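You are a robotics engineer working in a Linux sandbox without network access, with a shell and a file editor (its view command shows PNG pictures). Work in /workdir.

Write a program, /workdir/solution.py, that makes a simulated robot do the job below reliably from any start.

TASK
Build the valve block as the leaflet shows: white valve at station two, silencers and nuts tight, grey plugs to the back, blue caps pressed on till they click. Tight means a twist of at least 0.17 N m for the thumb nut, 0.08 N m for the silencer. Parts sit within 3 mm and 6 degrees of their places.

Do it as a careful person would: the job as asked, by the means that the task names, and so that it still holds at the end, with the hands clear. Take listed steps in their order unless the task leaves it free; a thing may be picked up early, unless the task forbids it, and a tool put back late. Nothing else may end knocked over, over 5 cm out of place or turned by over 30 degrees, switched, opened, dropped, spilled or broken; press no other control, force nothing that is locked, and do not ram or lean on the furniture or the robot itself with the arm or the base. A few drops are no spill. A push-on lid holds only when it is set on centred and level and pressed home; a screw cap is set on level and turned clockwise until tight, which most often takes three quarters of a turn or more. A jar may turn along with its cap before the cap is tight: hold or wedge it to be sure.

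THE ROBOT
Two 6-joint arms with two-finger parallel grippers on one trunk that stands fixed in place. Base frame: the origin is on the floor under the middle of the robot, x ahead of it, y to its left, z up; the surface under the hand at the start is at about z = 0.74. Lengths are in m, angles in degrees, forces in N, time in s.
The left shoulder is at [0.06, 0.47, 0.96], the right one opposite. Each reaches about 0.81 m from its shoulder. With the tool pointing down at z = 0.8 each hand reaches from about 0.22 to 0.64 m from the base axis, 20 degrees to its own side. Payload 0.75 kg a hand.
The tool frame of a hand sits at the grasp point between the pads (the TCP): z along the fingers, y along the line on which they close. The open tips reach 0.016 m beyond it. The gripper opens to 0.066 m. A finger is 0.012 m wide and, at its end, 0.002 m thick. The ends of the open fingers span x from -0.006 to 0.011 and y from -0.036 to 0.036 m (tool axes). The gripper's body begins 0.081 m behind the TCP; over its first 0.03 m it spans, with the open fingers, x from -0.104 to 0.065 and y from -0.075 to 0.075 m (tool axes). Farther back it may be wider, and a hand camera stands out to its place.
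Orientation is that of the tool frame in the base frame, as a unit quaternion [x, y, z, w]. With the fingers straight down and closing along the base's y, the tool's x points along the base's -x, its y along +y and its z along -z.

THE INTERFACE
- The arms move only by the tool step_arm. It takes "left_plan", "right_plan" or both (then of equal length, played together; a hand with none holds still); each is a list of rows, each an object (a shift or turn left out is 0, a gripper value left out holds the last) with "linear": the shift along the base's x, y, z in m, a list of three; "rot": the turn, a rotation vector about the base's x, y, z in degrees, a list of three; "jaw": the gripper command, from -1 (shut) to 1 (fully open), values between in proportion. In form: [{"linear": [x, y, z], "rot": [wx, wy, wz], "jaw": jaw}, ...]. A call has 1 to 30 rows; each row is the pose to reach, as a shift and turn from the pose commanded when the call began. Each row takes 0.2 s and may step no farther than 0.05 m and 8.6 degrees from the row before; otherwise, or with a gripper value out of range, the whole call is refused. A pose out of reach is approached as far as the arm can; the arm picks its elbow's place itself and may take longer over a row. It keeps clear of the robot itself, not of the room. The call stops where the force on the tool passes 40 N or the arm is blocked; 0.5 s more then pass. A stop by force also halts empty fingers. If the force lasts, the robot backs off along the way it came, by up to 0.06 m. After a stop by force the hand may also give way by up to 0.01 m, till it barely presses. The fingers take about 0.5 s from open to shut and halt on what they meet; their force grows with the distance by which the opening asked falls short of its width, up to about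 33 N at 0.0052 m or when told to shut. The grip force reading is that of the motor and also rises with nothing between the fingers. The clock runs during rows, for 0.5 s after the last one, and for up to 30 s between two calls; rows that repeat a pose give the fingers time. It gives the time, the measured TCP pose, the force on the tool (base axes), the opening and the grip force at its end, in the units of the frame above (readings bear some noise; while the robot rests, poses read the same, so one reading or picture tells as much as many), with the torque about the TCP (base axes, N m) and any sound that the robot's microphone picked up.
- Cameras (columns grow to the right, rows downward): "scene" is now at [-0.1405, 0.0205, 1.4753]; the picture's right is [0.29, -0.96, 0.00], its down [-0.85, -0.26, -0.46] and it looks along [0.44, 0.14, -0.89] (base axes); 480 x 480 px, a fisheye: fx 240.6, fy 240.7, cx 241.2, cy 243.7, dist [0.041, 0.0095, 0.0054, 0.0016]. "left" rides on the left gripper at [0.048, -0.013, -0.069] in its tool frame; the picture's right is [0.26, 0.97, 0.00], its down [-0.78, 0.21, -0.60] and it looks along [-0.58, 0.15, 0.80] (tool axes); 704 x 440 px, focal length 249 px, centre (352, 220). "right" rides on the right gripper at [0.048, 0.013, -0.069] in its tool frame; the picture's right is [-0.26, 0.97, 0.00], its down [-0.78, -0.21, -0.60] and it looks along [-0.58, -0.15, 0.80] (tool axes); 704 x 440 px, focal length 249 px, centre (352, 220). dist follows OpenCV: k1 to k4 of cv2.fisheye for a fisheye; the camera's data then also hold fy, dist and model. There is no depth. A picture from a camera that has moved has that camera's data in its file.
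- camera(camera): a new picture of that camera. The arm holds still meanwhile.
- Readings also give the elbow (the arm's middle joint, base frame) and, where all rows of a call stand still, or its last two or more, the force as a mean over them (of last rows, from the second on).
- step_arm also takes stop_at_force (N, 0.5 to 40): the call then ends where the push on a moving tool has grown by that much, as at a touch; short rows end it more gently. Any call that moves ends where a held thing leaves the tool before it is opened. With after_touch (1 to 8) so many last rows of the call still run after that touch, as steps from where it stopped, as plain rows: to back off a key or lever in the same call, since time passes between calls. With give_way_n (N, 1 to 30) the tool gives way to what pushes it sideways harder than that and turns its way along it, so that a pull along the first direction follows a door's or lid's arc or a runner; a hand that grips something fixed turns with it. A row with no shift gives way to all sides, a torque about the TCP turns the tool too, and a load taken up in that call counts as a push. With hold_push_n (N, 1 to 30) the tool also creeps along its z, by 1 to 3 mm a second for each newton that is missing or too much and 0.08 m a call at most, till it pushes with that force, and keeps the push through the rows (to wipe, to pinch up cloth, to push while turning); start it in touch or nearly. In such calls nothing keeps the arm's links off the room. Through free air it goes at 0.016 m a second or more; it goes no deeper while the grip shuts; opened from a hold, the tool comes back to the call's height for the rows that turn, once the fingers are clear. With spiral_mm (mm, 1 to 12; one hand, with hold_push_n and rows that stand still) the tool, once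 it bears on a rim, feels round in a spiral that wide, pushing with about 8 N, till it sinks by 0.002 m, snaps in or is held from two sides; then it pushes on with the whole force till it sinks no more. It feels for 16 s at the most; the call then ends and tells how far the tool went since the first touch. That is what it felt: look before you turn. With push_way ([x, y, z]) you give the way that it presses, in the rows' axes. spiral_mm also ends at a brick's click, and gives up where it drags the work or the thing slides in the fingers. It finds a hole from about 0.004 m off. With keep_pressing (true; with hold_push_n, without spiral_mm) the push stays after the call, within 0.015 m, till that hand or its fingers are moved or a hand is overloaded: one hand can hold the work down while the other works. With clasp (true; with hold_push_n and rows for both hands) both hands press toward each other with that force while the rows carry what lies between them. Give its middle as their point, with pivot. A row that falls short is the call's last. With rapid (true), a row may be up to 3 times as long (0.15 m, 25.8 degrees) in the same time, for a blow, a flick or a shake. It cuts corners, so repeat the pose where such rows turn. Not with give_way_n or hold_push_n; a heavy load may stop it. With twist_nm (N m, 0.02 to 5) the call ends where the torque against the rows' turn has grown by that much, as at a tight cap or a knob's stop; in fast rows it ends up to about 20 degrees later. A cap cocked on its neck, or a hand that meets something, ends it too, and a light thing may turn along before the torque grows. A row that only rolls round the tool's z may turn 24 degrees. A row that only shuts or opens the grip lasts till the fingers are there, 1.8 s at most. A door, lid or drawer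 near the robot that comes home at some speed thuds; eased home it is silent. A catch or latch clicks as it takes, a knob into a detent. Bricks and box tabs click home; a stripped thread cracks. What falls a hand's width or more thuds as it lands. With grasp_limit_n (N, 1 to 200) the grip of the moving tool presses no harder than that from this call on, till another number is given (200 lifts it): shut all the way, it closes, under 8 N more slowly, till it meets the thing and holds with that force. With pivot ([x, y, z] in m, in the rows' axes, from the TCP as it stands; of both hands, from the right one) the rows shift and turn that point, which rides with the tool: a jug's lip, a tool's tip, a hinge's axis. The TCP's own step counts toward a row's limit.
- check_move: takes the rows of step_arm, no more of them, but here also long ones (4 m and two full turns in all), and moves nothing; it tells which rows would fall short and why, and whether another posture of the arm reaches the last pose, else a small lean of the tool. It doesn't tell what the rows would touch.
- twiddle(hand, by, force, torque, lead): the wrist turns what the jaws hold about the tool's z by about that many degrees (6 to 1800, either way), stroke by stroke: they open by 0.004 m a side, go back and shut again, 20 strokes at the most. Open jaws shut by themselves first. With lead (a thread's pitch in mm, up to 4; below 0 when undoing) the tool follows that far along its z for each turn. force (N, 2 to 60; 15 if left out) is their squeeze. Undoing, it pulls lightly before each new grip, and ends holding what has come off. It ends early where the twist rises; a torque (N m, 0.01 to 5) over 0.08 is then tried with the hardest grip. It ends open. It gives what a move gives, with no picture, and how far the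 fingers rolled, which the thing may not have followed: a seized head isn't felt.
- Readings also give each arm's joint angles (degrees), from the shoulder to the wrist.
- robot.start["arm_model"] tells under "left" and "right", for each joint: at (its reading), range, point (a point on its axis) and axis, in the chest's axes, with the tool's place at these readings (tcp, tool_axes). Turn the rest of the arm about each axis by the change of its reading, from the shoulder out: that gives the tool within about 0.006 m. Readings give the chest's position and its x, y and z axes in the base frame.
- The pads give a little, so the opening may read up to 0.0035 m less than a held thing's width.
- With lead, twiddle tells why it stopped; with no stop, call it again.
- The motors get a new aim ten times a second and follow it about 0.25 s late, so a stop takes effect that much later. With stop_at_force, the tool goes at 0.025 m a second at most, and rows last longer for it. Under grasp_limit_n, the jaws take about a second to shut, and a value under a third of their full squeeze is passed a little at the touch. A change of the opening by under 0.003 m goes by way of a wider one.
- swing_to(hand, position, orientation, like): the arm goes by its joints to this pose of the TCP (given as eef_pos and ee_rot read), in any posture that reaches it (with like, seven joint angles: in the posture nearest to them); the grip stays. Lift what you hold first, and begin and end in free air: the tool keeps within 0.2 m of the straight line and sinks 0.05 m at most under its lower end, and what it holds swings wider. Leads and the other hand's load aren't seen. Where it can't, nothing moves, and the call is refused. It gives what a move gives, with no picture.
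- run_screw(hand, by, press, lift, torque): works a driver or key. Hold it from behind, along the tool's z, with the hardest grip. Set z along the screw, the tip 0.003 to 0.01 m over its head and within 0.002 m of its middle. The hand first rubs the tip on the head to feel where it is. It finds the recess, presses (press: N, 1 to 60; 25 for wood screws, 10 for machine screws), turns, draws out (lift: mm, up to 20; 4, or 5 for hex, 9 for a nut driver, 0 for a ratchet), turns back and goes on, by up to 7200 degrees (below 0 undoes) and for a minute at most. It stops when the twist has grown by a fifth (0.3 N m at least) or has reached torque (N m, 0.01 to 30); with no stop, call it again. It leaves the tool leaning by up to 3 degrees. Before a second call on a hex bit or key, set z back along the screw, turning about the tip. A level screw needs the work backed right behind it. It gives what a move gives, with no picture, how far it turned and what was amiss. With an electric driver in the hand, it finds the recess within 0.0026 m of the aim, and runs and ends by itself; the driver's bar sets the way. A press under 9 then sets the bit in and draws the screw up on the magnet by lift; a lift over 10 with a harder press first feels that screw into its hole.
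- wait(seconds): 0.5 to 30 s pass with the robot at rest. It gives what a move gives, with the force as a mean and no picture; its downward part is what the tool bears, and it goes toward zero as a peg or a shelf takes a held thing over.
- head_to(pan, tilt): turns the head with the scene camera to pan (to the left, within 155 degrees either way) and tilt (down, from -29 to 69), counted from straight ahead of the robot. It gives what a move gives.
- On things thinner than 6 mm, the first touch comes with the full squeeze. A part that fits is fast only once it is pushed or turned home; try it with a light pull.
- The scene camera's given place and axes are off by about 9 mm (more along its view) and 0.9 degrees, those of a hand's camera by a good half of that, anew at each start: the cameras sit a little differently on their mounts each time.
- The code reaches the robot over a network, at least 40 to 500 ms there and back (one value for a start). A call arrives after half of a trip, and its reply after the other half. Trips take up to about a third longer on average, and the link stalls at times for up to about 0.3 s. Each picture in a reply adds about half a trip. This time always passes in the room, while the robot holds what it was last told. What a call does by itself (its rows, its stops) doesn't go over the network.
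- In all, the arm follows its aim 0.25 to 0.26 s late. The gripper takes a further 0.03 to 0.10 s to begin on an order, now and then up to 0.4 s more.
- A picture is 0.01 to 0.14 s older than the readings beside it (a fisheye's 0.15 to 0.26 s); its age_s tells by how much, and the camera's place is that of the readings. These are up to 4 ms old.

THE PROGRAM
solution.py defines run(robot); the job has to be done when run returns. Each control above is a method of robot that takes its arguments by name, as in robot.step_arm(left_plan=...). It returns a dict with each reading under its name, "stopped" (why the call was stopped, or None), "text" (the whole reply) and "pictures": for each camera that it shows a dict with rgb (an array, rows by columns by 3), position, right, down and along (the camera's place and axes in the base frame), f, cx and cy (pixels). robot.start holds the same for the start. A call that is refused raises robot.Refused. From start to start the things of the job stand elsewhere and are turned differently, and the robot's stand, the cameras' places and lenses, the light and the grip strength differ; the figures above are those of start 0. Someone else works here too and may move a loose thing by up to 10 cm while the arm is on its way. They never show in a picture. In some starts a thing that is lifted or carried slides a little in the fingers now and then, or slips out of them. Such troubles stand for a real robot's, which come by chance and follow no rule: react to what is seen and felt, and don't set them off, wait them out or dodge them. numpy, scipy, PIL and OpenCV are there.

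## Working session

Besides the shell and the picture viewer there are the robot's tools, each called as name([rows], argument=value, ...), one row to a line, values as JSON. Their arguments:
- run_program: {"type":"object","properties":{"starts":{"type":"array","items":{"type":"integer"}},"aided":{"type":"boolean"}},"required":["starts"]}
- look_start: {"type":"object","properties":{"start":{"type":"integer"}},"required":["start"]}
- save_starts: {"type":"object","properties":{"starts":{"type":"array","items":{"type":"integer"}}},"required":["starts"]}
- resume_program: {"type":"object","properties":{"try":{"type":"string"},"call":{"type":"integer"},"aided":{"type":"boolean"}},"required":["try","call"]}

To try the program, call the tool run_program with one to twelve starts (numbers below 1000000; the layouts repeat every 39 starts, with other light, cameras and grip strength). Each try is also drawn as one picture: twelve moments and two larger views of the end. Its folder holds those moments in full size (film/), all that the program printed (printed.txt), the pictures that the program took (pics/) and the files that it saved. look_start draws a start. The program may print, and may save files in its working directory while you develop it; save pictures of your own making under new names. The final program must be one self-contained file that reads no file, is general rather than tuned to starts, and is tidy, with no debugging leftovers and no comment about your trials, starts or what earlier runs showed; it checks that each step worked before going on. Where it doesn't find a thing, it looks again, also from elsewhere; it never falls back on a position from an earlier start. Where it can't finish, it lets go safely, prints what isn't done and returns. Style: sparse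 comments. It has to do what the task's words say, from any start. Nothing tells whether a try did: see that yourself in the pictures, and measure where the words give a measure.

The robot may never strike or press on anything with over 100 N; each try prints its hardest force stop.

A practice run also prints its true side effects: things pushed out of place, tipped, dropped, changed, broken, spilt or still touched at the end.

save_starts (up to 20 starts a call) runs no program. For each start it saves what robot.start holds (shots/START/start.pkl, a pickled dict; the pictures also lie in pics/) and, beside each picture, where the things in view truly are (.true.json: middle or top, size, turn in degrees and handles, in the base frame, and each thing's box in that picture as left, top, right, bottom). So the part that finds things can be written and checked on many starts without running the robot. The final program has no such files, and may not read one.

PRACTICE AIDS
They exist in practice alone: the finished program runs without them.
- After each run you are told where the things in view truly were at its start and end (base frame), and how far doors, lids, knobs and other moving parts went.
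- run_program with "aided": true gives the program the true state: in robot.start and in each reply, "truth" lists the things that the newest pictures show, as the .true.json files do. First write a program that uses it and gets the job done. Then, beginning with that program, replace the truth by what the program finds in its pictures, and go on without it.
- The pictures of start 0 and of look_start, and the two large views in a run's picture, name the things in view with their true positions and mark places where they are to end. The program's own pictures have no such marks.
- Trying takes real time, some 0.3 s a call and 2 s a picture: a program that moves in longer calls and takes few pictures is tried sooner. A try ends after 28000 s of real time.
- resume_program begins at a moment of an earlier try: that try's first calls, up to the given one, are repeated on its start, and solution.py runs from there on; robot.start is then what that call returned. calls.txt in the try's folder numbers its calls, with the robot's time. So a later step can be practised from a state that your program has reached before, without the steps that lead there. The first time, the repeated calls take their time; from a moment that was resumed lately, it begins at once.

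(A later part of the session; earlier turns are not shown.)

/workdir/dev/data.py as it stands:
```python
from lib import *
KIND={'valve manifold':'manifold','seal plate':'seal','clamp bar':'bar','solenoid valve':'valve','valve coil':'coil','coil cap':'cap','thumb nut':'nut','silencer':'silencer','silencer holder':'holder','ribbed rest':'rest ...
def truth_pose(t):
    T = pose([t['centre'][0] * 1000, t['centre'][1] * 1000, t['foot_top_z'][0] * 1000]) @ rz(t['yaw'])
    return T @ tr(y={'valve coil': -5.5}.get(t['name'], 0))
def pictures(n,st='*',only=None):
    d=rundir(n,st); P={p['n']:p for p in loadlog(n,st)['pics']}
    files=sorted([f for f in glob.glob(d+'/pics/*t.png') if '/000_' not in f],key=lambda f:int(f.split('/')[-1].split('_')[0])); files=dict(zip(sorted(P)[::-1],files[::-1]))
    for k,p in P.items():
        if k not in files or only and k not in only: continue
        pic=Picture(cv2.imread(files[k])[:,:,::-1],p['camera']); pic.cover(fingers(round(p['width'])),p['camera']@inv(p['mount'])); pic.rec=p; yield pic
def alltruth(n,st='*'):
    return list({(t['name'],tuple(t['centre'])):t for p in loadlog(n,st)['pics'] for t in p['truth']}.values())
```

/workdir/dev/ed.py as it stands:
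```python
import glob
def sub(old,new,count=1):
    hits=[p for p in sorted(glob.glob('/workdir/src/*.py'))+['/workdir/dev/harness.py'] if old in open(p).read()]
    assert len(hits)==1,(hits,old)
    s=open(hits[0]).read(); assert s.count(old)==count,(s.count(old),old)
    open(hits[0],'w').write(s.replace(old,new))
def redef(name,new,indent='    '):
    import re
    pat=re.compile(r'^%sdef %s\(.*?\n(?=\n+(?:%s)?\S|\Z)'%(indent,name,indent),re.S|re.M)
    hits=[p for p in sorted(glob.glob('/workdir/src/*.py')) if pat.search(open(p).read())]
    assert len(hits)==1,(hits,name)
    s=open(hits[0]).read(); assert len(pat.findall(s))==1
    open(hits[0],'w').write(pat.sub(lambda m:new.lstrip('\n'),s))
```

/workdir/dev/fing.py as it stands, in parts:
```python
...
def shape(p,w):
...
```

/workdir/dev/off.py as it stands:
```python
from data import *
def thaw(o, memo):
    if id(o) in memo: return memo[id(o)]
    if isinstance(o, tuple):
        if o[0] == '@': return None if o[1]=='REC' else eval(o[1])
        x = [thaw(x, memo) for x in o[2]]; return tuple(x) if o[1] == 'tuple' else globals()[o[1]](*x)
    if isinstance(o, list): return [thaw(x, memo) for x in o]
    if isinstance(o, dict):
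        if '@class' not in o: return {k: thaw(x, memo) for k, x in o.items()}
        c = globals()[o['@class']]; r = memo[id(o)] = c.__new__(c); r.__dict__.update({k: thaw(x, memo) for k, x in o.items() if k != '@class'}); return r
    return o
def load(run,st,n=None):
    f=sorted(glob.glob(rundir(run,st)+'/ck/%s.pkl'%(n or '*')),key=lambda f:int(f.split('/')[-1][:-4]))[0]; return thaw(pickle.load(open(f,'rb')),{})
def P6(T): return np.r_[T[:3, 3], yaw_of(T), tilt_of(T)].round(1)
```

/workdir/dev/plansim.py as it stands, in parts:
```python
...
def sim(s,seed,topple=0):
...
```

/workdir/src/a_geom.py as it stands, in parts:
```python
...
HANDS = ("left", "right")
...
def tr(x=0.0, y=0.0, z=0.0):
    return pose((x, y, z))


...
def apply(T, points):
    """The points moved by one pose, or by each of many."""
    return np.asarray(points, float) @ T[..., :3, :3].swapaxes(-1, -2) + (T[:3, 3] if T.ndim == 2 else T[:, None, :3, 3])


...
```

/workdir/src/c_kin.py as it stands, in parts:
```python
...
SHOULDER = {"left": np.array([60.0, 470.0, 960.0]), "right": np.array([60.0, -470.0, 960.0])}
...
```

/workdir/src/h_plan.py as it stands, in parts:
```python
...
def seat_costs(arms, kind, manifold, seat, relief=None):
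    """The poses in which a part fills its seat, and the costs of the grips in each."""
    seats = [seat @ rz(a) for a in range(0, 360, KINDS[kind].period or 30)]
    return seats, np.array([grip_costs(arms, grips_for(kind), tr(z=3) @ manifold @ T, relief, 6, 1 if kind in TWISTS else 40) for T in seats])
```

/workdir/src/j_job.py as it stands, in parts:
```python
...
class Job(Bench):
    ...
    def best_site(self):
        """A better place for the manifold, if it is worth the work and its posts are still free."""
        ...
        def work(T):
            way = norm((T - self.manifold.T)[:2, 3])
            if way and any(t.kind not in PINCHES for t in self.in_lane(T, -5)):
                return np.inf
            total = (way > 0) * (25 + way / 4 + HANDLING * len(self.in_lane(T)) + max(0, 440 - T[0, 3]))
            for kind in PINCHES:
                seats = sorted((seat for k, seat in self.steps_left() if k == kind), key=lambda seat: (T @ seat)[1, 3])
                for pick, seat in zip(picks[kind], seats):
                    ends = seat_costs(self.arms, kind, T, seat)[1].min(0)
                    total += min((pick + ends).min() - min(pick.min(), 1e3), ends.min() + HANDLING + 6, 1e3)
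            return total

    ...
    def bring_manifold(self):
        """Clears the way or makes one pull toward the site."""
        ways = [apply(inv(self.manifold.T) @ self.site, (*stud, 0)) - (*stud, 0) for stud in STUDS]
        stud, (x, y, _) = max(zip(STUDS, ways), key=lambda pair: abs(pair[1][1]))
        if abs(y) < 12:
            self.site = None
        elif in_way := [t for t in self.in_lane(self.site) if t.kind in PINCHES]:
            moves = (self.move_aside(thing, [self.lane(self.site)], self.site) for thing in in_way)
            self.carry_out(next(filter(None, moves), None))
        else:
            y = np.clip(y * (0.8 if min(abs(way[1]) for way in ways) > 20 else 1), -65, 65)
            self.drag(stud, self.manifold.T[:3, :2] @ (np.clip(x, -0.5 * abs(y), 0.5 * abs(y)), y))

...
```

```bash
cd /workdir; cat src/a_geom.py src/c_kin.py src/d_parts.py; cat dev/plansim.py dev/harness.py dev/g.sh dev/r.sh
```

```text
"""Builds the valve block with two arms. Lengths are in mm, angles in degrees."""
import collections
import contextlib
import functools
import itertools
import operator

import cv2
import numpy as np
from scipy.optimize import lsq_linear
from scipy.spatial import ConvexHull
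from scipy.spatial.transform import Rotation

HANDS = ("left", "right")
TABLE = 740.0
UP = np.array([0.0, 0.0, 1.0])
norm = np.linalg.norm


class Trouble(Exception):
    """A step didn't work."""


# ---------------------------------------------------------------- poses

def pose(shift=(0, 0, 0), turn=(0, 0, 0)):
    T = np.eye(4)
    T[:3, :3] = cv2.Rodrigues(np.radians(np.asarray(turn, float)))[0]
    T[:3, 3] = shift
    return T


def tr(x=0.0, y=0.0, z=0.0):
    return pose((x, y, z))


def rx(a):
    return pose(turn=(a, 0, 0))


def ry(a):
    return pose(turn=(0, a, 0))


def rz(a):
    return pose(turn=(0, 0, a))


def inv(T):
    out = np.eye(4)
    out[:3, :3] = T[:3, :3].T
    out[:3, 3] = -T[:3, 3] @ T[:3, :3]
    return out


def apply(T, points):
    """The points moved by one pose, or by each of many."""
    return np.asarray(points, float) @ T[..., :3, :3].swapaxes(-1, -2) + (T[:3, 3] if T.ndim == 2 else T[:, None, :3, 3])


def yawed(point, yaw):
    return pose(point, (0, 0, yaw)) @ pose(-np.asarray(point))


def turn_of(T):
    return Rotation.from_matrix(T[:3, :3]).as_rotvec(degrees=True)


def twist_of(T):
    return np.r_[T[:3, 3], turn_of(T)]


def yaw_of(T):
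    return np.degrees(np.arctan2(T[1, 0], T[0, 0]))


def tilt_of(T):
    return np.degrees(np.arccos(np.clip(T[2, 2], -1, 1)))


def wrap(a, period=360.0):
    return (a + period / 2) % period - period / 2


def unit(v):
    v = np.asarray(v, float)
    return v / np.maximum(norm(v, axis=-1, keepdims=True), 1e-9)


def lattice(*axes):
    return np.array(list(itertools.product(*axes)), float)


def spread(*sigmas):
    return np.diag(np.square(np.array(sigmas, float)))


def about(frame, cov):
    """The covariance of a shift and turn in the given frame, as seen from the frame outside it."""
    R = frame[:3, :3]
    A = np.block([[R, np.radians(np.cross(frame[:3, 3], R.T).T)], [0 * R, R]])
    return A @ cov @ A.T


DOWN = ry(180)



# ---------------------------------------------------------------- kinematics

SHOULDER = {"left": np.array([60.0, 470.0, 960.0]), "right": np.array([60.0, -470.0, 960.0])}
UPPER_ARM, FOREARM, HAND, CRANK = 305.9, 300.0, 199.8, 11.27
JOINT_LOW = np.array([-170, -100, 28, -170, 8, -172])
JOINT_HIGH = np.array([170, 68, 170, 170, 123, 172])


def chain(hand, q):
    """The tool's pose, and a point and the direction of each joint's axis."""
    T, points, axes = pose(SHOULDER[hand]), [], []
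    for angle, k, length in zip(q + np.array([0, CRANK, -CRANK, 0, 0, 0]), (2, 1, 1, 2, 1, 2),
                                (0, UPPER_ARM, FOREARM, 0, HAND, 0)):
        points.append(T[:3, 3])
        axes.append(T[:3, k])
        T = T @ (rz(angle) if k == 2 else ry(angle)) @ tr(z=length)
    return T, np.array(points), np.array(axes)


def forward(hand, q):
    return chain(hand, q)[0]


def backward(hand, T):
    """Joint angles for one pose or many; the elbow comes out straight where it is too far."""
    w = T[..., :3, 3] - HAND * T[..., :3, 2] - SHOULDER[hand]
    d = np.clip(norm(w, axis=-1), 50, UPPER_ARM + FOREARM - 1e-6)
    waist = np.arctan2(w[..., 1], w[..., 0])
    bend = np.arccos((d * d - UPPER_ARM ** 2 - FOREARM ** 2) / (2 * UPPER_ARM * FOREARM))
    lift = np.arccos(unit(w)[..., 2]) - np.arccos((d * d + UPPER_ARM ** 2 - FOREARM ** 2) / (2 * d * UPPER_ARM))
    x, y, z = np.moveaxis(T[..., :3, :3], (-2, -1), (0, 1))
    x, y = np.cos(waist) * x + np.sin(waist) * y, np.cos(waist) * y - np.sin(waist) * x
    x, z = np.cos(lift + bend) * x - np.sin(lift + bend) * z, np.sin(lift + bend) * x + np.cos(lift + bend) * z
    wrist = np.arctan2(y[2], x[2]), np.arccos(np.clip(z[2], -1, 1)), np.arctan2(z[1], -z[0])
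    return np.degrees(np.stack([waist, lift, bend, *wrist], -1)) - [0, CRANK, -CRANK, 0, 0, 0]


def strain(q):
    """What a posture costs: more with the elbow nearly straight or a joint near its end."""
    room = np.minimum(q - JOINT_LOW, JOINT_HIGH - q)
    cost = (np.maximum(0, 1 - room / (10, 3, 32, 80, 20, 22)) ** 2).sum(-1) * 14 + abs(q[..., 5]) / 200
    return np.where(room.min(-1) > 0, cost, np.inf)


# ---------------------------------------------------------------- the parts

STATIONS = (-60, -20, 20, 60)
PORTS = ((-134, 8), (134, 8))
STUDS = ((-98, -16), (98, -16))
DECK, STEM_Y = 30, 12


def manifold_shape():
    s = Shape(4.0).box((-157.8, 157.8), (-49.8, 49.8), (0, 6), "grey", sides=0)
    s.box((-149.8, 149.8), (-29.8, 29.8), (6, DECK), "grey")
    s.solid(list(itertools.product((-73, 73), (-46, -30), (9, 19))))
    s.spacing = 1.5
    for x in STATIONS:
        for y in (-10, 0, 10):
            s.hole((x, y, DECK), 2.5)
        for y in (-20, 20):
            s.barrel((x, y), 2.4, (DECK, 39.3), None, 0.3, 0.3, 0.3)
    for port, stud in zip(PORTS, STUDS):
        s.hole((*port, DECK), 4.9)
        s.barrel(stud, 6.8, (DECK, 69), None, 0.2, 0.2, 0.2).barrel(stud, 2.8, (69, 90.6), None)
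    return s


def silencer_shape():
    s = Shape(1.5).barrel((0, 0), 4.7, (0, 7), "brass", top=0).barrel((0, 0), 9, (7, 12), "brass", 0.1, 0.1, 0.1)
    return s.barrel((0, 0), 8.05, (12, 36), "brass").hole((0, 0, 38), 6.5, 0)


def seal_shape():
    s = Shape(3.0).box((-76, 76), (-28, 28), (0, 4), "red", sides=0)
    s.spacing = 1.5
    for x, y in itertools.product(STATIONS, range(-20, 21, 10)):
        s.hole((x, y, 4), 2.55, 0)
    return s


def valve_shape(colour):
    s = Shape().box((-10.9, 10.9), (-27.8, 27.8), (0, 9.7), None, top=0.6)
    s.box((-10.85, 10.85), (-27.7, 27.7), (9.7, 31.1), colour, foot=0)
    s.box((-10.6, 10.6), (-27.6, -3), (31.8, 34.5), colour, sides=0, foot=0.2)
    s.spacing = 1.3
    return s.barrel((0, STEM_Y), 4.4, (32, 63.4), None, sides=0.5, foot=0.2).hole((0, STEM_Y, 65), 3.5, 0, 0.5)


def bar_shape():
    s = Shape(3.0).box((-107.9, 107.9), (-7.9, 7.9), (0, 10), "grey")
    s.spacing = 1.0
    return s.hole((-98, 0, 10), 3.45, 0).hole((98, 0, 10), 3.45, 0)


def nut_shape():
    s = Shape(1.5).barrel((0, 0), 11.65, (4.5, 12.6), None, 0.3, 0.6, 0.3).hole((0, 0, 14), 10.7, 0)
    s.barrel((0, 0), 7, (0, 3.6), None, 0, 0.3, 2).hole((0, 0, 3.6), 10.7, 0, 0.5, -UP)
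    for z, face in ((14, UP), (0, -UP)):
        s.paint(np.vstack([r * s.spokes(r) + z * UP for r in (5.5, 8.5)]), face, 330, "grey")
    s.paint(11.7 * s.spokes(6) + 8 * UP, s.spokes(6), 60, "grey")
    s.spacing = 0.7
    return s.hole((0, 0, 14), 3.15).hole((0, 0, 0), 3.5, face=-UP).solid(lattice((-7, 7), (-7, 7), (3, 14)))


def coil_shape():
    s = Shape().box((-11, 11), (-13, 13), (0, 27.8), "black").box((-8, 8), (13, 24.2), (9.2, 23.8), "grey")
    s.spacing = 1.2
    s.hole((0, 0, 27.8), 4.85).hole((0, 0, 0), 4.85, face=-UP)
    return s.barrel((0, 19.1), 2.2, (23.8, 25.5), None, 0.5, 0, 0)


def cap_shape():
    s = Shape(1.5).barrel((0, 0), 8.9, (0.5, 11.2), "blue", top=0.5).hole((0, 0, 12), 8.35, 0)
    s.paint(np.array([[0, 0, 12.0]]), UP, 100, "blue")
    return s.hole((0, 0, 0), 4.5, 0, 2, -UP)


def holder_shape():
    s = Shape(3.0).box((-45, 45), (-20, 20), (0, 14), "slate")
    s.spacing = 1.5
    return s.hole((-22, 0, 14), 6.2).hole((22, 0, 14), 6.2)


def rest_shape():
    s = Shape(4.0).box((-95, 95), (-62, 62), (0, 3), "grey", sides=0, foot=0)
    for x in (-50, 50):
        s.box((x - 4, x + 4), (-60, 60), (3, 15), None, sides=0)
    return s


def leaflet_shape():
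    s = Shape(8.0)
    for low in range(0, 264, 22):
        s.solid([(x, side * (97 - 0.36 * z), z) for x in (-210, 210) for side in (-1, 1) for z in (low, low + 22)])
    sheet, face = [(-210, -2, 264), (-210, -97, 0), (210, -97, 0), (210, -2, 264)], unit((0, -1, 0.36))
    for a, b in zip(sheet, sheet[1:]):
        s.line(a, b, face, face)
    return s


SHAPES = {"manifold": manifold_shape(), "silencer": silencer_shape(), "seal": seal_shape(),
          "valve": valve_shape("teal"), "white valve": valve_shape("white"), "bar": bar_shape(),
          "nut": nut_shape(), "coil": coil_shape(), "cap": cap_shape(),
          "holder": holder_shape(), "rest": rest_shape(), "leaflet": leaflet_shape()}


class Kind:
    """A kind of thing: its colour, the turn after which it looks the same, and how it can lie."""

    def __init__(self, name, colour, period, turns=(), levels=(0,)):
        self.colour, self.period, self.levels = colour, period, levels
        shape = SHAPES[name]
        self.rests = [tr(*-apply(R, shape.middle)[:2], -apply(R, shape.points)[:, 2].min()) @ R for R in turns]
        self.rests.insert(0, tr(*-shape.middle[:2]))


SIDES = [ry(90), ry(-90), rx(90), rx(-90)]
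KINDS = {row[0]: Kind(*row) for row in (
    ("seal", "red", 180, [], (0, 15)), ("rest", "grey", 180), ("bar", "grey", 180), ("valve", "teal", 360, SIDES),
    ("white valve", "white", 360, SIDES), ("silencer", "brass", 0, [rx(92), rx(180)]), ("holder", "slate", 180),
    ("cap", "blue", 0, [rx(90), rx(180)]), ("coil", "black", 360, SIDES + [rx(180)]), ("nut", "grey", 0, [rx(90), rx(180)]))}
# Where a part is pinched: a frame between the pads, which close along its y, the width there and a cost.
PINCHES = {"silencer": [(tr(z=27), 16, 0)], "bar": [(tr(z=5), 16, 0)], "nut": [(tr(z=7), 24, 0)],
           "seal": [(tr(x, 0, 0.5 - abs(a) / 2) @ rx(a), 56, 2 * abs(a) + abs(x) / 4) for x in (0, 28, -28) for a in (0, 3, -3, 10, -10)],
           "valve": [(tr(0, -4, 24) @ rz(90), 22, 0), (tr(z=22), 56, 2)], "cap": [(tr(z=6), 18, 0)],
           "coil": [(tr(z=16) @ rz(90), 22, 0), (tr(0, 5.5, 16), 37, 2)]}
# How far over its seat a part meets its pin, stud or port, and how low it must sink to be on it.
ENTRIES = {"silencer": (7, 5.7), "seal": (10, 6), "valve": (6, 3.5), "bar": (22, 6), "nut": (12, 9),
           "coil": (35, 6), "cap": (7, 6)}
PINCHES["white valve"], ENTRIES["white valve"] = PINCHES["valve"], ENTRIES["valve"]
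# Where a threaded part is gripped for its last turn, and the twist then read, with the wrist's friction.
TWISTS = {"silencer": (24, 0.17), "nut": (-5, 0.3)}

# The leaflet's steps: each part and its seat in the manifold's frame.
STEPS = ([("silencer", tr(*xy, 23)) for xy in PORTS]
         + [("seal", tr(z=DECK))]
         + [("white valve" if x == STATIONS[1] else "valve", tr(x, 0, 34)) for x in STATIONS]
         + [("bar", tr(0, -16, 69))]
         + [("nut", tr(*xy, 79)) for xy in STUDS]
         + [("coil", tr(x, STEM_Y, 64)) for x in STATIONS]
         + [("cap", tr(x, STEM_Y, 92)) for x in STATIONS])
COUNTS = collections.Counter([kind for kind, _ in STEPS] + ["rest", "holder"])


def headings(kind, rest, step):
    """Yaws at about that step, without those that look alike."""
    period = KINDS[kind].period if abs(rest[2, 2]) > 0.9 else 360
    return np.linspace(0, period, max(1, round(period / step)), endpoint=False)


class Thing:
    def __init__(self, kind, T, score=0.0):
        self.kind, self.shape, self.T, self.score = kind, SHAPES[kind], T, score
        self.seat = None

    def middle(self):
        return apply(self.T, self.shape.middle)
from off import *
import time
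def layout(s,rng):
    for d in sorted(glob.glob('/workdir/runs/*_start*'))[::-1]:
        run,st=d.split('/')[-1].split('_start')
        if int(run)>=27 and int(st)%39==s and st!='43' and os.path.isdir(d+'/ck') and min(int(f[:-4]) for f in os.listdir(d+'/ck'))<100: return load(run,st)
def why(job,out):
    kind,seat=job.steps_left()[0]; g=grips_for(kind); f=lambda a:np.round(a,0).tolist()
    out.append('M%s seat %s free %s%s'%(f(P6(job.manifold.T)[[0,1,3]]),f(seat_costs(job.arms,kind,job.manifold.T,seat,Relief(job.things))[1].min((0,2))),f(seat_costs(job.arms,kind,job.manifold.T,seat)[1].min((0,2))),''))
    for t in job.loose(kind): out.append('| %s pick %s free %s'%(f(P6(t.T)[[0,1,3,4]]),f(grip_costs(job.arms,g,t.T,Relief(job.others(t)),12).min(1)),f(grip_costs(job.arms,g,t.T).min(1))))
def sim(s,seed,topple=0):
    rng=np.random.default_rng(s+1000*seed); job=layout(s,rng); out=[]
    if job is None: return
    job.last_loss=None
    if len(job.things)<22: return print(s,'incomplete')
    def carry(m):
        if m is None: out.append('NOWAY:'+job.steps_left()[0][0]+('(lane)' if job.site is not None else '')); why(job,out); raise StopIteration
        A=m.thing.T@m.grip.T; B=(m.place if m.seat is None else job.manifold.T@m.seat)@m.grip.T
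        if rng.random()<topple:
            rests=KINDS[m.thing.kind].rests
            for _ in range(200):
                T=tr(*(m.thing.middle()[:2]+rng.normal(size=2)*40),TABLE)@rz(rng.uniform(0,360))@rests[rng.integers(len(rests))]
                if T[0,3]>job.table_points[:,0].min()-40 and Relief(job.others(m.thing)).room(apply(T,m.thing.shape.edges[:,:3])).min()>1: m.thing.T=T; out.append('!%s%s'%(m.thing.kind[:3],P6(T)[[0,1,4]].astype(int).tolist())); return
        la,lb=round(180-tilt_of(A)),round(180-tilt_of(B))
        if m.seat is None: m.thing.T=tr(*rng.normal(size=2)*2.5)@yawed(m.place[:3,3],rng.normal())@m.place; out.append('%s:%s%d>%d'%(m.thing.kind[:3],m.arm.hand[0],la,lb) if max(la,lb)>25 or m.thing.kind in('seal','bar') else m.thing.kind[:3])
        else:
            m.thing.seat=m.seat; job.belief.x[42:]+=rng.normal(size=3)*[1,1,.3]; job.place_assembly()
            if lb>16 or m.thing.kind=='seal': out.append('%s=%s%d%s'%(m.thing.kind[:3],m.arm.hand[0],lb,'o'*int(abs(apply(m.grip.T,PAD)[0])>20)))
    def drag(stud,by): out.append('DRAG%d'%norm((job.site-job.manifold.T)[:2,3])); job.belief.x[42:]=np.r_[job.site[:2,3],yaw_of(job.site)]+rng.normal(size=3)*[5,7,2]; job.place_assembly(); job.site=None
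    job.carry_out,job.drag,job.forget=carry,drag,lambda t:None; t=time.time(); job.site=job.best_site(); m0=P6(job.manifold.T)[[0,1,3]].astype(int).tolist()
    try:
        while job.steps_left():
            job.advance() if job.site is None else job.bring_manifold()
            if len(out)>50: out.append('LOOP'); break
    except StopIteration: pass
    print(s,m0,'%ds'%(time.time()-t),' '.join(out),flush=True); return job
if len(sys.argv)>2:
    for s in eval(sys.argv[1]): sim(s,int(sys.argv[2]),float(sys.argv[3]) if len(sys.argv)>3 else 0)


# ======== dev harness
import pickle, time, os, sys, traceback
cv2.setNumThreads(1)
np.set_printoptions(linewidth=220, suppress=True, precision=2)
OUT = open('out.txt', 'w')
def log(*a):
    print('#%d' % REC.n, *[round(float(x), 2) if isinstance(x, (float, np.floating)) else x for x in a], file=OUT, flush=True)
class Rec:
    def __init__(s, robot):
        s.said = '', 0; s._r = robot; s.start = robot.start; s.Refused = robot.Refused; s.n = 0; s.log = []; s.truth = robot.start.get('truth'); s.last = robot.start
    def __getattr__(s, name):
        if name.startswith('__'): raise AttributeError(name)
        def f(**k):
            r = getattr(s._r, name)(**k); s.n += 1
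            if r.get('truth') and name == 'camera': s.truth = r['truth']
            if 'clock' in r: s.last = r
            s.log.append(dict(n=s.n, name=name, k=k, r={a: b for a, b in r.items() if a != 'pictures'}))
            ex = [l for l in r['text'].split('\n') if l and not l.startswith(('left_', 'right_', 'chest', 'head', 'clock', 'left joints', 'right joints', 'taken', 'stops so far'))]
            if ex and 'torque grew' not in ex[0] and (ex[0][:22] != s.said[0] or s.n > s.said[1] + 12): s.said = ex[0][:22], s.n; log('   >>', name, [e.replace('; the commanded pose is now the measured one', '').replace(', approached as far as the arm can', '') for e in ex])
            return r
        return f
def truth_pose(t):
    T = pose([t['centre'][0] * 1000, t['centre'][1] * 1000, t['foot_top_z'][0] * 1000]) @ rz(t['yaw'])
    return T @ tr(y={'valve coil': -5.5}.get(t['name'], 0))
NAMES = {'manifold': 'valve manifold', 'seal': 'seal plate', 'bar': 'clamp bar', 'valve': 'solenoid valve', 'white valve': 'solenoid valve', 'coil': 'valve coil', 'cap': 'coil cap', 'nut': 'thumb nut', 'silencer': 'silencer', 'rest': 'ribbed rest', 'holder': 'silencer holder', 'leaflet': 'leaflet'}
def truths():
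    t = REC.truth or []
    return t['things'] if isinstance(t, dict) else t
def true_near(kind, T):
    c = [t for t in truths() if NAMES[kind] == t['name']]
    return min(c, key=lambda t: norm((truth_pose(t) - T)[:3, 3])) if c else None
def rel_truth(kind, T):
    t, m = true_near(kind, T), true_near('manifold', T)
    if not t or not m: return None
    R = inv(truth_pose(m)) @ truth_pose(t)
    return np.r_[R[:3, 3], yaw_of(R), t['tilt']].round(1)
PICS = []
_look = Arm.look
def look(self):
    p = _look(self); p.n = REC.n
    p.rec = dict(n=REC.n, hand=self.hand, q=self.q, width=self.width, camera=p.camera, tool=self.tool(), mount=self.mount, fits=[], truth=truths(),
                 things=[(t.kind, t.T, t.seat is not None, t is self.held) for t in JOB.things]); PICS.append(p.rec)
    return p
Arm.look = look
_upd = Belief.update
def upd(self, view, hand, fit, floor):
    d = twist_of(inv(view(self.x)) @ fit.T)
    if abs(d).max() > 2.5 and JOB.table_points is not None: log('manifold', hand, 'q', fit.quality, 'seen', int(fit.seen), d)
    _upd(self, view, hand, fit, floor)
Belief.update = upd
MOVES = []
_play = play
def play(plans, **o):
    before = {a: (a.q, a.aim) for a in plans}; r = _play(plans, **o)
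    for a in plans: MOVES.append(dict(n=REC.n, hand=a.hand, q0=before[a][0], aim0=before[a][1], aims=np.array(plans[a]), q=a.q, held=a.held and a.held.kind, stopped=r, force=a.force, torque=a.torque))
    return r
def hook(cls, name):
    def deco(f):
        g = getattr(cls, name); setattr(cls, name, lambda *a, **k: f(lambda: g(*a, **k), *a, **k))
    return deco
def P6(T): return np.r_[T[:3, 3], yaw_of(T), tilt_of(T)].round(1)
def mark(p, kind, T, q=1): p.rec['fits'].append((kind, None, inv(p.camera) @ T, q, 0))
QS = []
@hook(Picture, 'fit')
def _(go, *a, **k):
    f = go(); QS.append(f.quality); return f
Trouble.__init__ = lambda s, m: (log('TROUBLE', m), Exception.__init__(s, m))[1]
@hook(Bench, 'see_manifold')
def _(go, s, p, *a):
    QS.clear(); r = go(); mark(p, 'manifold', s.manifold.T)
    if not r and s.table_points is not None: log('  no manifold', max(QS))
    return r
@hook(Bench, 'gather')
def _(go, s, found, least):
    old = list(s.things); go()
    for t in s.others(*old):
        if t.score < 0.6 or s.table_points is not None: log('  found', t.kind, t.score, P6(t.T).round())
@hook(Bench, 'calibrate')
def _(go, s, ps, e):
    r = go(); log('CAL', r, s.belief.errors(ps[0].arm.hand)[:6].round(1)); return r
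@hook(Bench, 'locate')
def _(go, s, p, t):
    T = t.T; QS.clear(); mark(p, t.kind, T, 0); r = go(); mark(p, t.kind, t.T); log('  locate', r, max(QS), twist_of(inv(T) @ t.T).round(1)); return r
@hook(Bench, 'see_held')
def _(go, s, p):
    a = p.arm; G = a.grip; QS.clear(); mark(p, a.held.kind, a.tool() @ G, 0)
    try: go()
    finally:
        d = twist_of(tr(*-PAD) @ a.grip @ inv(G) @ tr(*PAD)).round(1); mark(p, a.held.kind, a.tool() @ a.grip)
        if abs(d).max() > 1 or max(QS) < .5: log('  held', max(QS), d)
@hook(Bench, 'off_seat')
def _(go, s, p, t):
    QS.clear(); r = go(); log('  SITS', t.kind, max(QS), r if r is None else P6(r), 'truth', rel_truth(t.kind, t.T)); mark(p, t.kind, t.T if r is None else t.T @ r); return r
@hook(Job, 'next_move')
def _(go, s, *a):
    m = go()
    if m is None: return log('  no way', a[0][0].kind)
    A = m.thing.T @ m.grip.T; B = (m.place if m.seat is None else s.manifold.T @ m.seat) @ m.grip.T
    log('MOVE', m.thing.kind, m.arm.hand, 'w', m.grip.width, P6(m.thing.T).round(), 'lean', round(180 - tilt_of(A)), '->', P6(m.place).round() if m.seat is None else 'seat %s' % m.seat[0, 3], 'lean', round(180 - tilt_of(B)), m.arm.joints(B).round()); return m
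@hook(Job, 'pick')
def _(go, s, arm, t, g):
    r = go(); log('  picked', r, QS[-1], 'w', arm.width, twist_of(tr(*-PAD) @ arm.grip @ g.T @ tr(*PAD)).round(1) if r else ''); return r
@hook(Job, 'aim_at_seat')
def _(go, s, arm, seat):
    r = go(); T = arm.tool() @ arm.grip; tt = rel_truth(arm.held.kind, T); S = np.r_[seat[:3, 3], 0, 0]
    log('  at', P6(inv(s.manifold.T) @ T) - S, 'truth', None if tt is None else tt - S, 'F', arm.force.round()); return r
@hook(Arm, 'home_in')
def _(go, s, T, point, tol):
    n = REC.n; m = s.miss(T, point); go()
    if REC.n - n > 6: log('  home', REC.n - n, m.round(1), s.miss(T, point).round(1))
@hook(Arm, 'roll')
def _(go, s, to, **k):
    r = go()
    if k and k.get("step", 23) > 5 and r: log("  roll", k, round(s.q[5]), s.torque[2], s.width, r[-75:-45])
    return r
@hook(Job, 'drag')
def _(go, s, stud, by):
    T = s.manifold.T; log('DRAG', stud, by.round()); go(); log('  dragged', (apply(s.manifold.T, (*stud, 0)) - apply(T, (*stud, 0))).round(), P6(s.manifold.T))
@hook(Job, 'best_site')
def _(go, s):
    r = go(); log('SITE', P6(s.manifold.T), *(() if r is None else ('->', P6(r), [t.kind for t in s.in_lane(r)]))); return r
@hook(Job, 'tighten')
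def _(go, s, arm, t):
    n = REC.n; r = go(); log('  TIGHT', r, [float(m['torque'][2]) for m in MOVES if m['n'] > n and len(m['aims']) == 1 and abs(m['aims'][0][5] - m['aim0'][5] - 4) < 1e-6]); return r
@hook(Job, 'take_hold')
def _(go, s, arm, t, h, roll):
    r = go()
    if not r: log('  bad hold', h, arm.width)
    return r
@hook(Job, 'fill_seat')
def _(go, s, *a):
    checkpoint(); go()
def freeze(o, memo):
    if id(o) in memo: return memo[id(o)]
    if o is REC: return ('@', 'REC')
    if isinstance(o, Shape):
        for n, x in SHAPES.items():
            if x is o: return ('@', 'SHAPES[%r]' % n)
    if isinstance(o, list): return [freeze(x, memo) for x in o]
    if isinstance(o, tuple): return ('#', type(o).__name__, [freeze(x, memo) for x in o])
    if isinstance(o, dict): return {k: freeze(x, memo) for k, x in o.items()}
    if type(o).__module__ == Job.__module__ and hasattr(o, '__dict__'):
        d = memo[id(o)] = {'@class': type(o).__name__}; d.update({k: freeze(x, memo) for k, x in o.__dict__.items()}); return d
    return o
def thaw(o, memo):
    if id(o) in memo: return memo[id(o)]
    if isinstance(o, tuple):
        if o[0] == '@': return eval(o[1])
        x = [thaw(x, memo) for x in o[2]]; return tuple(x) if o[1] == 'tuple' else globals()[o[1]](*x)
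    if isinstance(o, list): return [thaw(x, memo) for x in o]
    if isinstance(o, dict):
        if '@class' not in o: return {k: thaw(x, memo) for k, x in o.items()}
        c = globals()[o['@class']]; r = memo[id(o)] = c.__new__(c); r.__dict__.update({k: thaw(x, memo) for k, x in o.items() if k != '@class'}); return r
    return o
def checkpoint(tag=''):
    os.makedirs('ck', exist_ok=True); pickle.dump(freeze(JOB, {}), open('ck/%d.pkl' % REC.n, 'wb')); log('CK', tag, int(REC.last['clock']), 'cpu', int(time.process_time()))
def run(robot):
    global REC, JOB
    REC = Rec(robot)
    try:
        if RESUME:
            REC.n = RESUME[1]; JOB = thaw(pickle.load(open('/workdir/runs/%s/ck/%d.pkl' % RESUME, 'rb')), {})
        else: JOB = Job(REC)
        main(JOB)
    except Exception:
        log(traceback.format_exc()); print(traceback.format_exc()[-500:])
    finally:
        pickle.dump(dict(log=REC.log, pics=PICS, moves=MOVES), open('log.pkl', 'wb'))
#!/bin/bash
# g.sh run [pattern] [width]
for d in /workdir/runs/$1*; do echo "== $(basename $d) $(grep CK $d/out.txt | tail -1)"; grep -E "${2:-TROUBLE|>>|SITE|DOUBT|Error}" $d/out.txt | grep -v "heard: snap" | cut -c1-${3:-170}; done
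#!/bin/bash
# r.sh run_start from to [width]
awk -F'[# ]' -v a=$2 -v b=$3 '$2>=a && $2<=b' /workdir/runs/$1/out.txt | cut -c1-${4:-170} | tr -s ' '
```

```bash
cd /workdir/dev; python - <<'E'
from ed import *
sub("ends = seat_costs(self.arms, kind, T, seat)[1].min(0)","ends = seat_costs(self.arms, kind, tr(18 if way else 8) @ T, seat)[1].min(0)")
sub("""        if abs(y) < 12:
            self.site = None""","""        if abs(y) < 12:
            self.site = self.best_site()""")
E
sed -i 's/job.place_assembly(); job.site=None/job.place_assembly(); job.site=job.best_site()/' plansim.py
(timeout 560 python plansim.py "[16,14,8,18,20,0,2,6,10,12]" 1 > /tmp/p0.txt 2>&1 &  timeout 560 python plansim.py "[17,9,1,5,11,13,15,19,31]" 1 > /tmp/p1.txt 2>&1; wait); cat /tmp/p0.txt /tmp/p1.txt
```

```text
16 [489, -126, -89] 72s whi cap cap cap nut DRAG73 sil sea=r0 val NOWAY:valve M[424.0, -99.0, -86.0] seat [inf, 1.0] free [inf, 0.0] | [669.0, 30.0, 80.0, 0.0] pick [inf, inf] free [inf, inf]
14 [590, 23, -93] 31s cap cap cap coi nut DRAG135 sil NOWAY:seal M[460.0, 65.0, -91.0] seat [1.0, 15.0] free [1.0, 12.0] | [633.0, -303.0, 102.0, 0.0] pick [inf, 11.0] free [inf, 11.0]
8 [418, -39, -91] 28s sil sea=r0 whi val val nut coi NOWAY:coil M[414.0, -39.0, -94.0] seat [24.0, 0.0] free [20.0, 0.0] | [668.0, 248.0, -179.0, 0.0] pick [inf, inf] free [9.0, inf]
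18 [555, 45, -74] 19s cap cap cap DRAG110 sil sea=r23 val coi=l23
20 [500, -90, -87] 47s sil:r47>45 cap cap cap DRAG73 sil sea=r0 NOWAY:white valve M[440.0, -73.0, -93.0] seat [12.0, 1.0] free [12.0, 1.0] | [638.0, 121.0, -161.0, 0.0] pick [inf, inf] free [16.0, inf]
0 [514, 10, -101] 50s whi cap nut DRAG93 sil sil sil:r47>45 sea=r15 nut coi cap=l22
2 [425, -33, -93] 14s sil sea=r8 val val coi=l23 coi=l38 cap=r23
6 [551, 9, -100] 36s cap cap coi coi nut DRAG114 sil sea=r22 val=l22 nut coi cap=l22
10 [458, -24, -90] 28s sil sea=r8 val val nut coi=l23 coi cap cap
12 [544, 39, -72] 29s cap nut DRAG130 sil sea=r15 coi:l38>52 coi=r37
 pick [inf, inf] free [16.0, inf]
Traceback (most recent call last):
  File "/workdir/dev/plansim.py", line 36, in <module>
    print(s,m0,'%ds'%(time.time()-t),' '.join(out),flush=True); return job
                                ^^^^^^^^^^^^^^^^^^^^^^^^^^^^^^^^^^^^^^^^^^
  File "/workdir/dev/plansim.py", line 31, in sim
    try:
    
  File "<string>", line 1669, in advance
  File "<string>", line 1346, in find_missing
AttributeError: 'Job' object has no attribute 'last_loss'
17 [566, -147, 91] 66s sil cap cap cap cap nut DRAG150 sea=r0 val whi val val:l30>30 coi coi coi
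9 [470, 65, -92] 19s cap cap nut DRAG31 sil sea=r22o bar:r15>15
1 [539, -29, -112] 20s cap coi nut DRAG114 sil sea=r8 val:l37>38 nut coi
5 [480, -34, -88] 26s sil sea=r15 whi=l22 val val nut coi=l22 coi=l30 coi coi
11 [490, 24, -91] 16s cap cap nut nut DRAG70 sil sea=r15 coi=l30
13 [512, 4, -81] 27s cap cap coi DRAG70 sil sea=r8 val:l30>30 val=l22 nut coi cap
15 [482, 52, -89] 30s cap cap nut DRAG50 sil sea=r15 coi:l30>30
19 [437, 67, -90] 30s sil sil:r39>52 sea=r23 bar:r0>0 bar:l30>30 NOWAY:coil M[444.0, 69.0, -89.0] seat [6.0, 8.0] free [6.0, 8.0] | [528.0, 66.0, -90.0, 0.0] pick [inf, inf] free [5.0, inf]
31 [424, -18, -96] 11s sil sea=r8 val coi=l22
```

```bash
cd /workdir/dev; cat off.py; cat > lay.py <<'E'
from off import *
def draw(job,name='/tmp/a.png',extra=()):
    im=np.full((620,1200,3),255,np.uint8); px=lambda P:np.c_[600-P[:,1],820-P[:,0]].astype(np.int32)
    for p in px(job.table_points): im[p[1],p[0]]=(0,160,0)
    for h in HANDS:
        for r in (590,740): cv2.circle(im,tuple(px(SHOULDER[h][None])[0].tolist()),r,(220,220,220))
    col={'seal':(0,0,255),'cap':(255,0,0),'valve':(150,150,0),'silencer':(0,170,220),'coil':(0,0,0),'nut':(200,0,200)}
    for t in [*job.things,*extra]:
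        for c in t.shape.corners: cv2.polylines(im,[cv2.convexHull(px(apply(t.T,c)))],True,col.get(t.kind,(130,130,130)))
    if name: cv2.imwrite(name,im)
    return im
E
python - <<'E'
import sys; sys.argv=sys.argv[:1]
from plansim import *
from lay import draw
ims=[draw(sim(s,1),None) for s in (14,20,8,16)]
cv2.imwrite('/tmp/a.png',cv2.resize(np.vstack([np.hstack(ims[:2]),np.hstack(ims[2:])]),None,fx=.75,fy=.75,interpolation=cv2.INTER_AREA))
E
```

```text
from data import *
def thaw(o, memo):
    if id(o) in memo: return memo[id(o)]
    if isinstance(o, tuple):
        if o[0] == '@': return None if o[1]=='REC' else eval(o[1])
        x = [thaw(x, memo) for x in o[2]]; return tuple(x) if o[1] == 'tuple' else globals()[o[1]](*x)
    if isinstance(o, list): return [thaw(x, memo) for x in o]
    if isinstance(o, dict):
        if '@class' not in o: return {k: thaw(x, memo) for k, x in o.items()}
        c = globals()[o['@class']]; r = memo[id(o)] = c.__new__(c); r.__dict__.update({k: thaw(x, memo) for k, x in o.items() if k != '@class'}); return r
    return o
def load(run,st,n=None):
    f=sorted(glob.glob(rundir(run,st)+'/ck/%s.pkl'%(n or '*')),key=lambda f:int(f.split('/')[-1][:-4]))[0]; return thaw(pickle.load(open(f,'rb')),{})
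def P6(T): return np.r_[T[:3, 3], yaw_of(T), tilt_of(T)].round(1)
14 [590, 23, -93] 35s cap cap cap coi nut DRAG135 sil NOWAY:seal M[460.0, 65.0, -91.0] seat [1.0, 15.0] free [1.0, 12.0] | [633.0, -303.0, 102.0, 0.0] pick [inf, 11.0] free [inf, 11.0]
20 [500, -90, -87] 44s sil:r47>45 cap cap cap DRAG73 sil sea=r0 NOWAY:white valve M[440.0, -73.0, -93.0] seat [12.0, 1.0] free [12.0, 1.0] | [638.0, 121.0, -161.0, 0.0] pick [inf, inf] free [16.0, inf]
8 [418, -39, -91] 26s sil sea=r0 whi val val nut coi NOWAY:coil M[414.0, -39.0, -94.0] seat [24.0, 0.0] free [20.0, 0.0] | [668.0, 248.0, -179.0, 0.0] pick [inf, inf] free [9.0, inf]
16 [489, -126, -89] 43s whi cap cap cap nut DRAG73 sil sea=r0 val NOWAY:valve M[424.0, -99.0, -86.0] seat [inf, 1.0] free [inf, 0.0] | [669.0, 30.0, 80.0, 0.0] pick [inf, inf] free [inf, inf]
```

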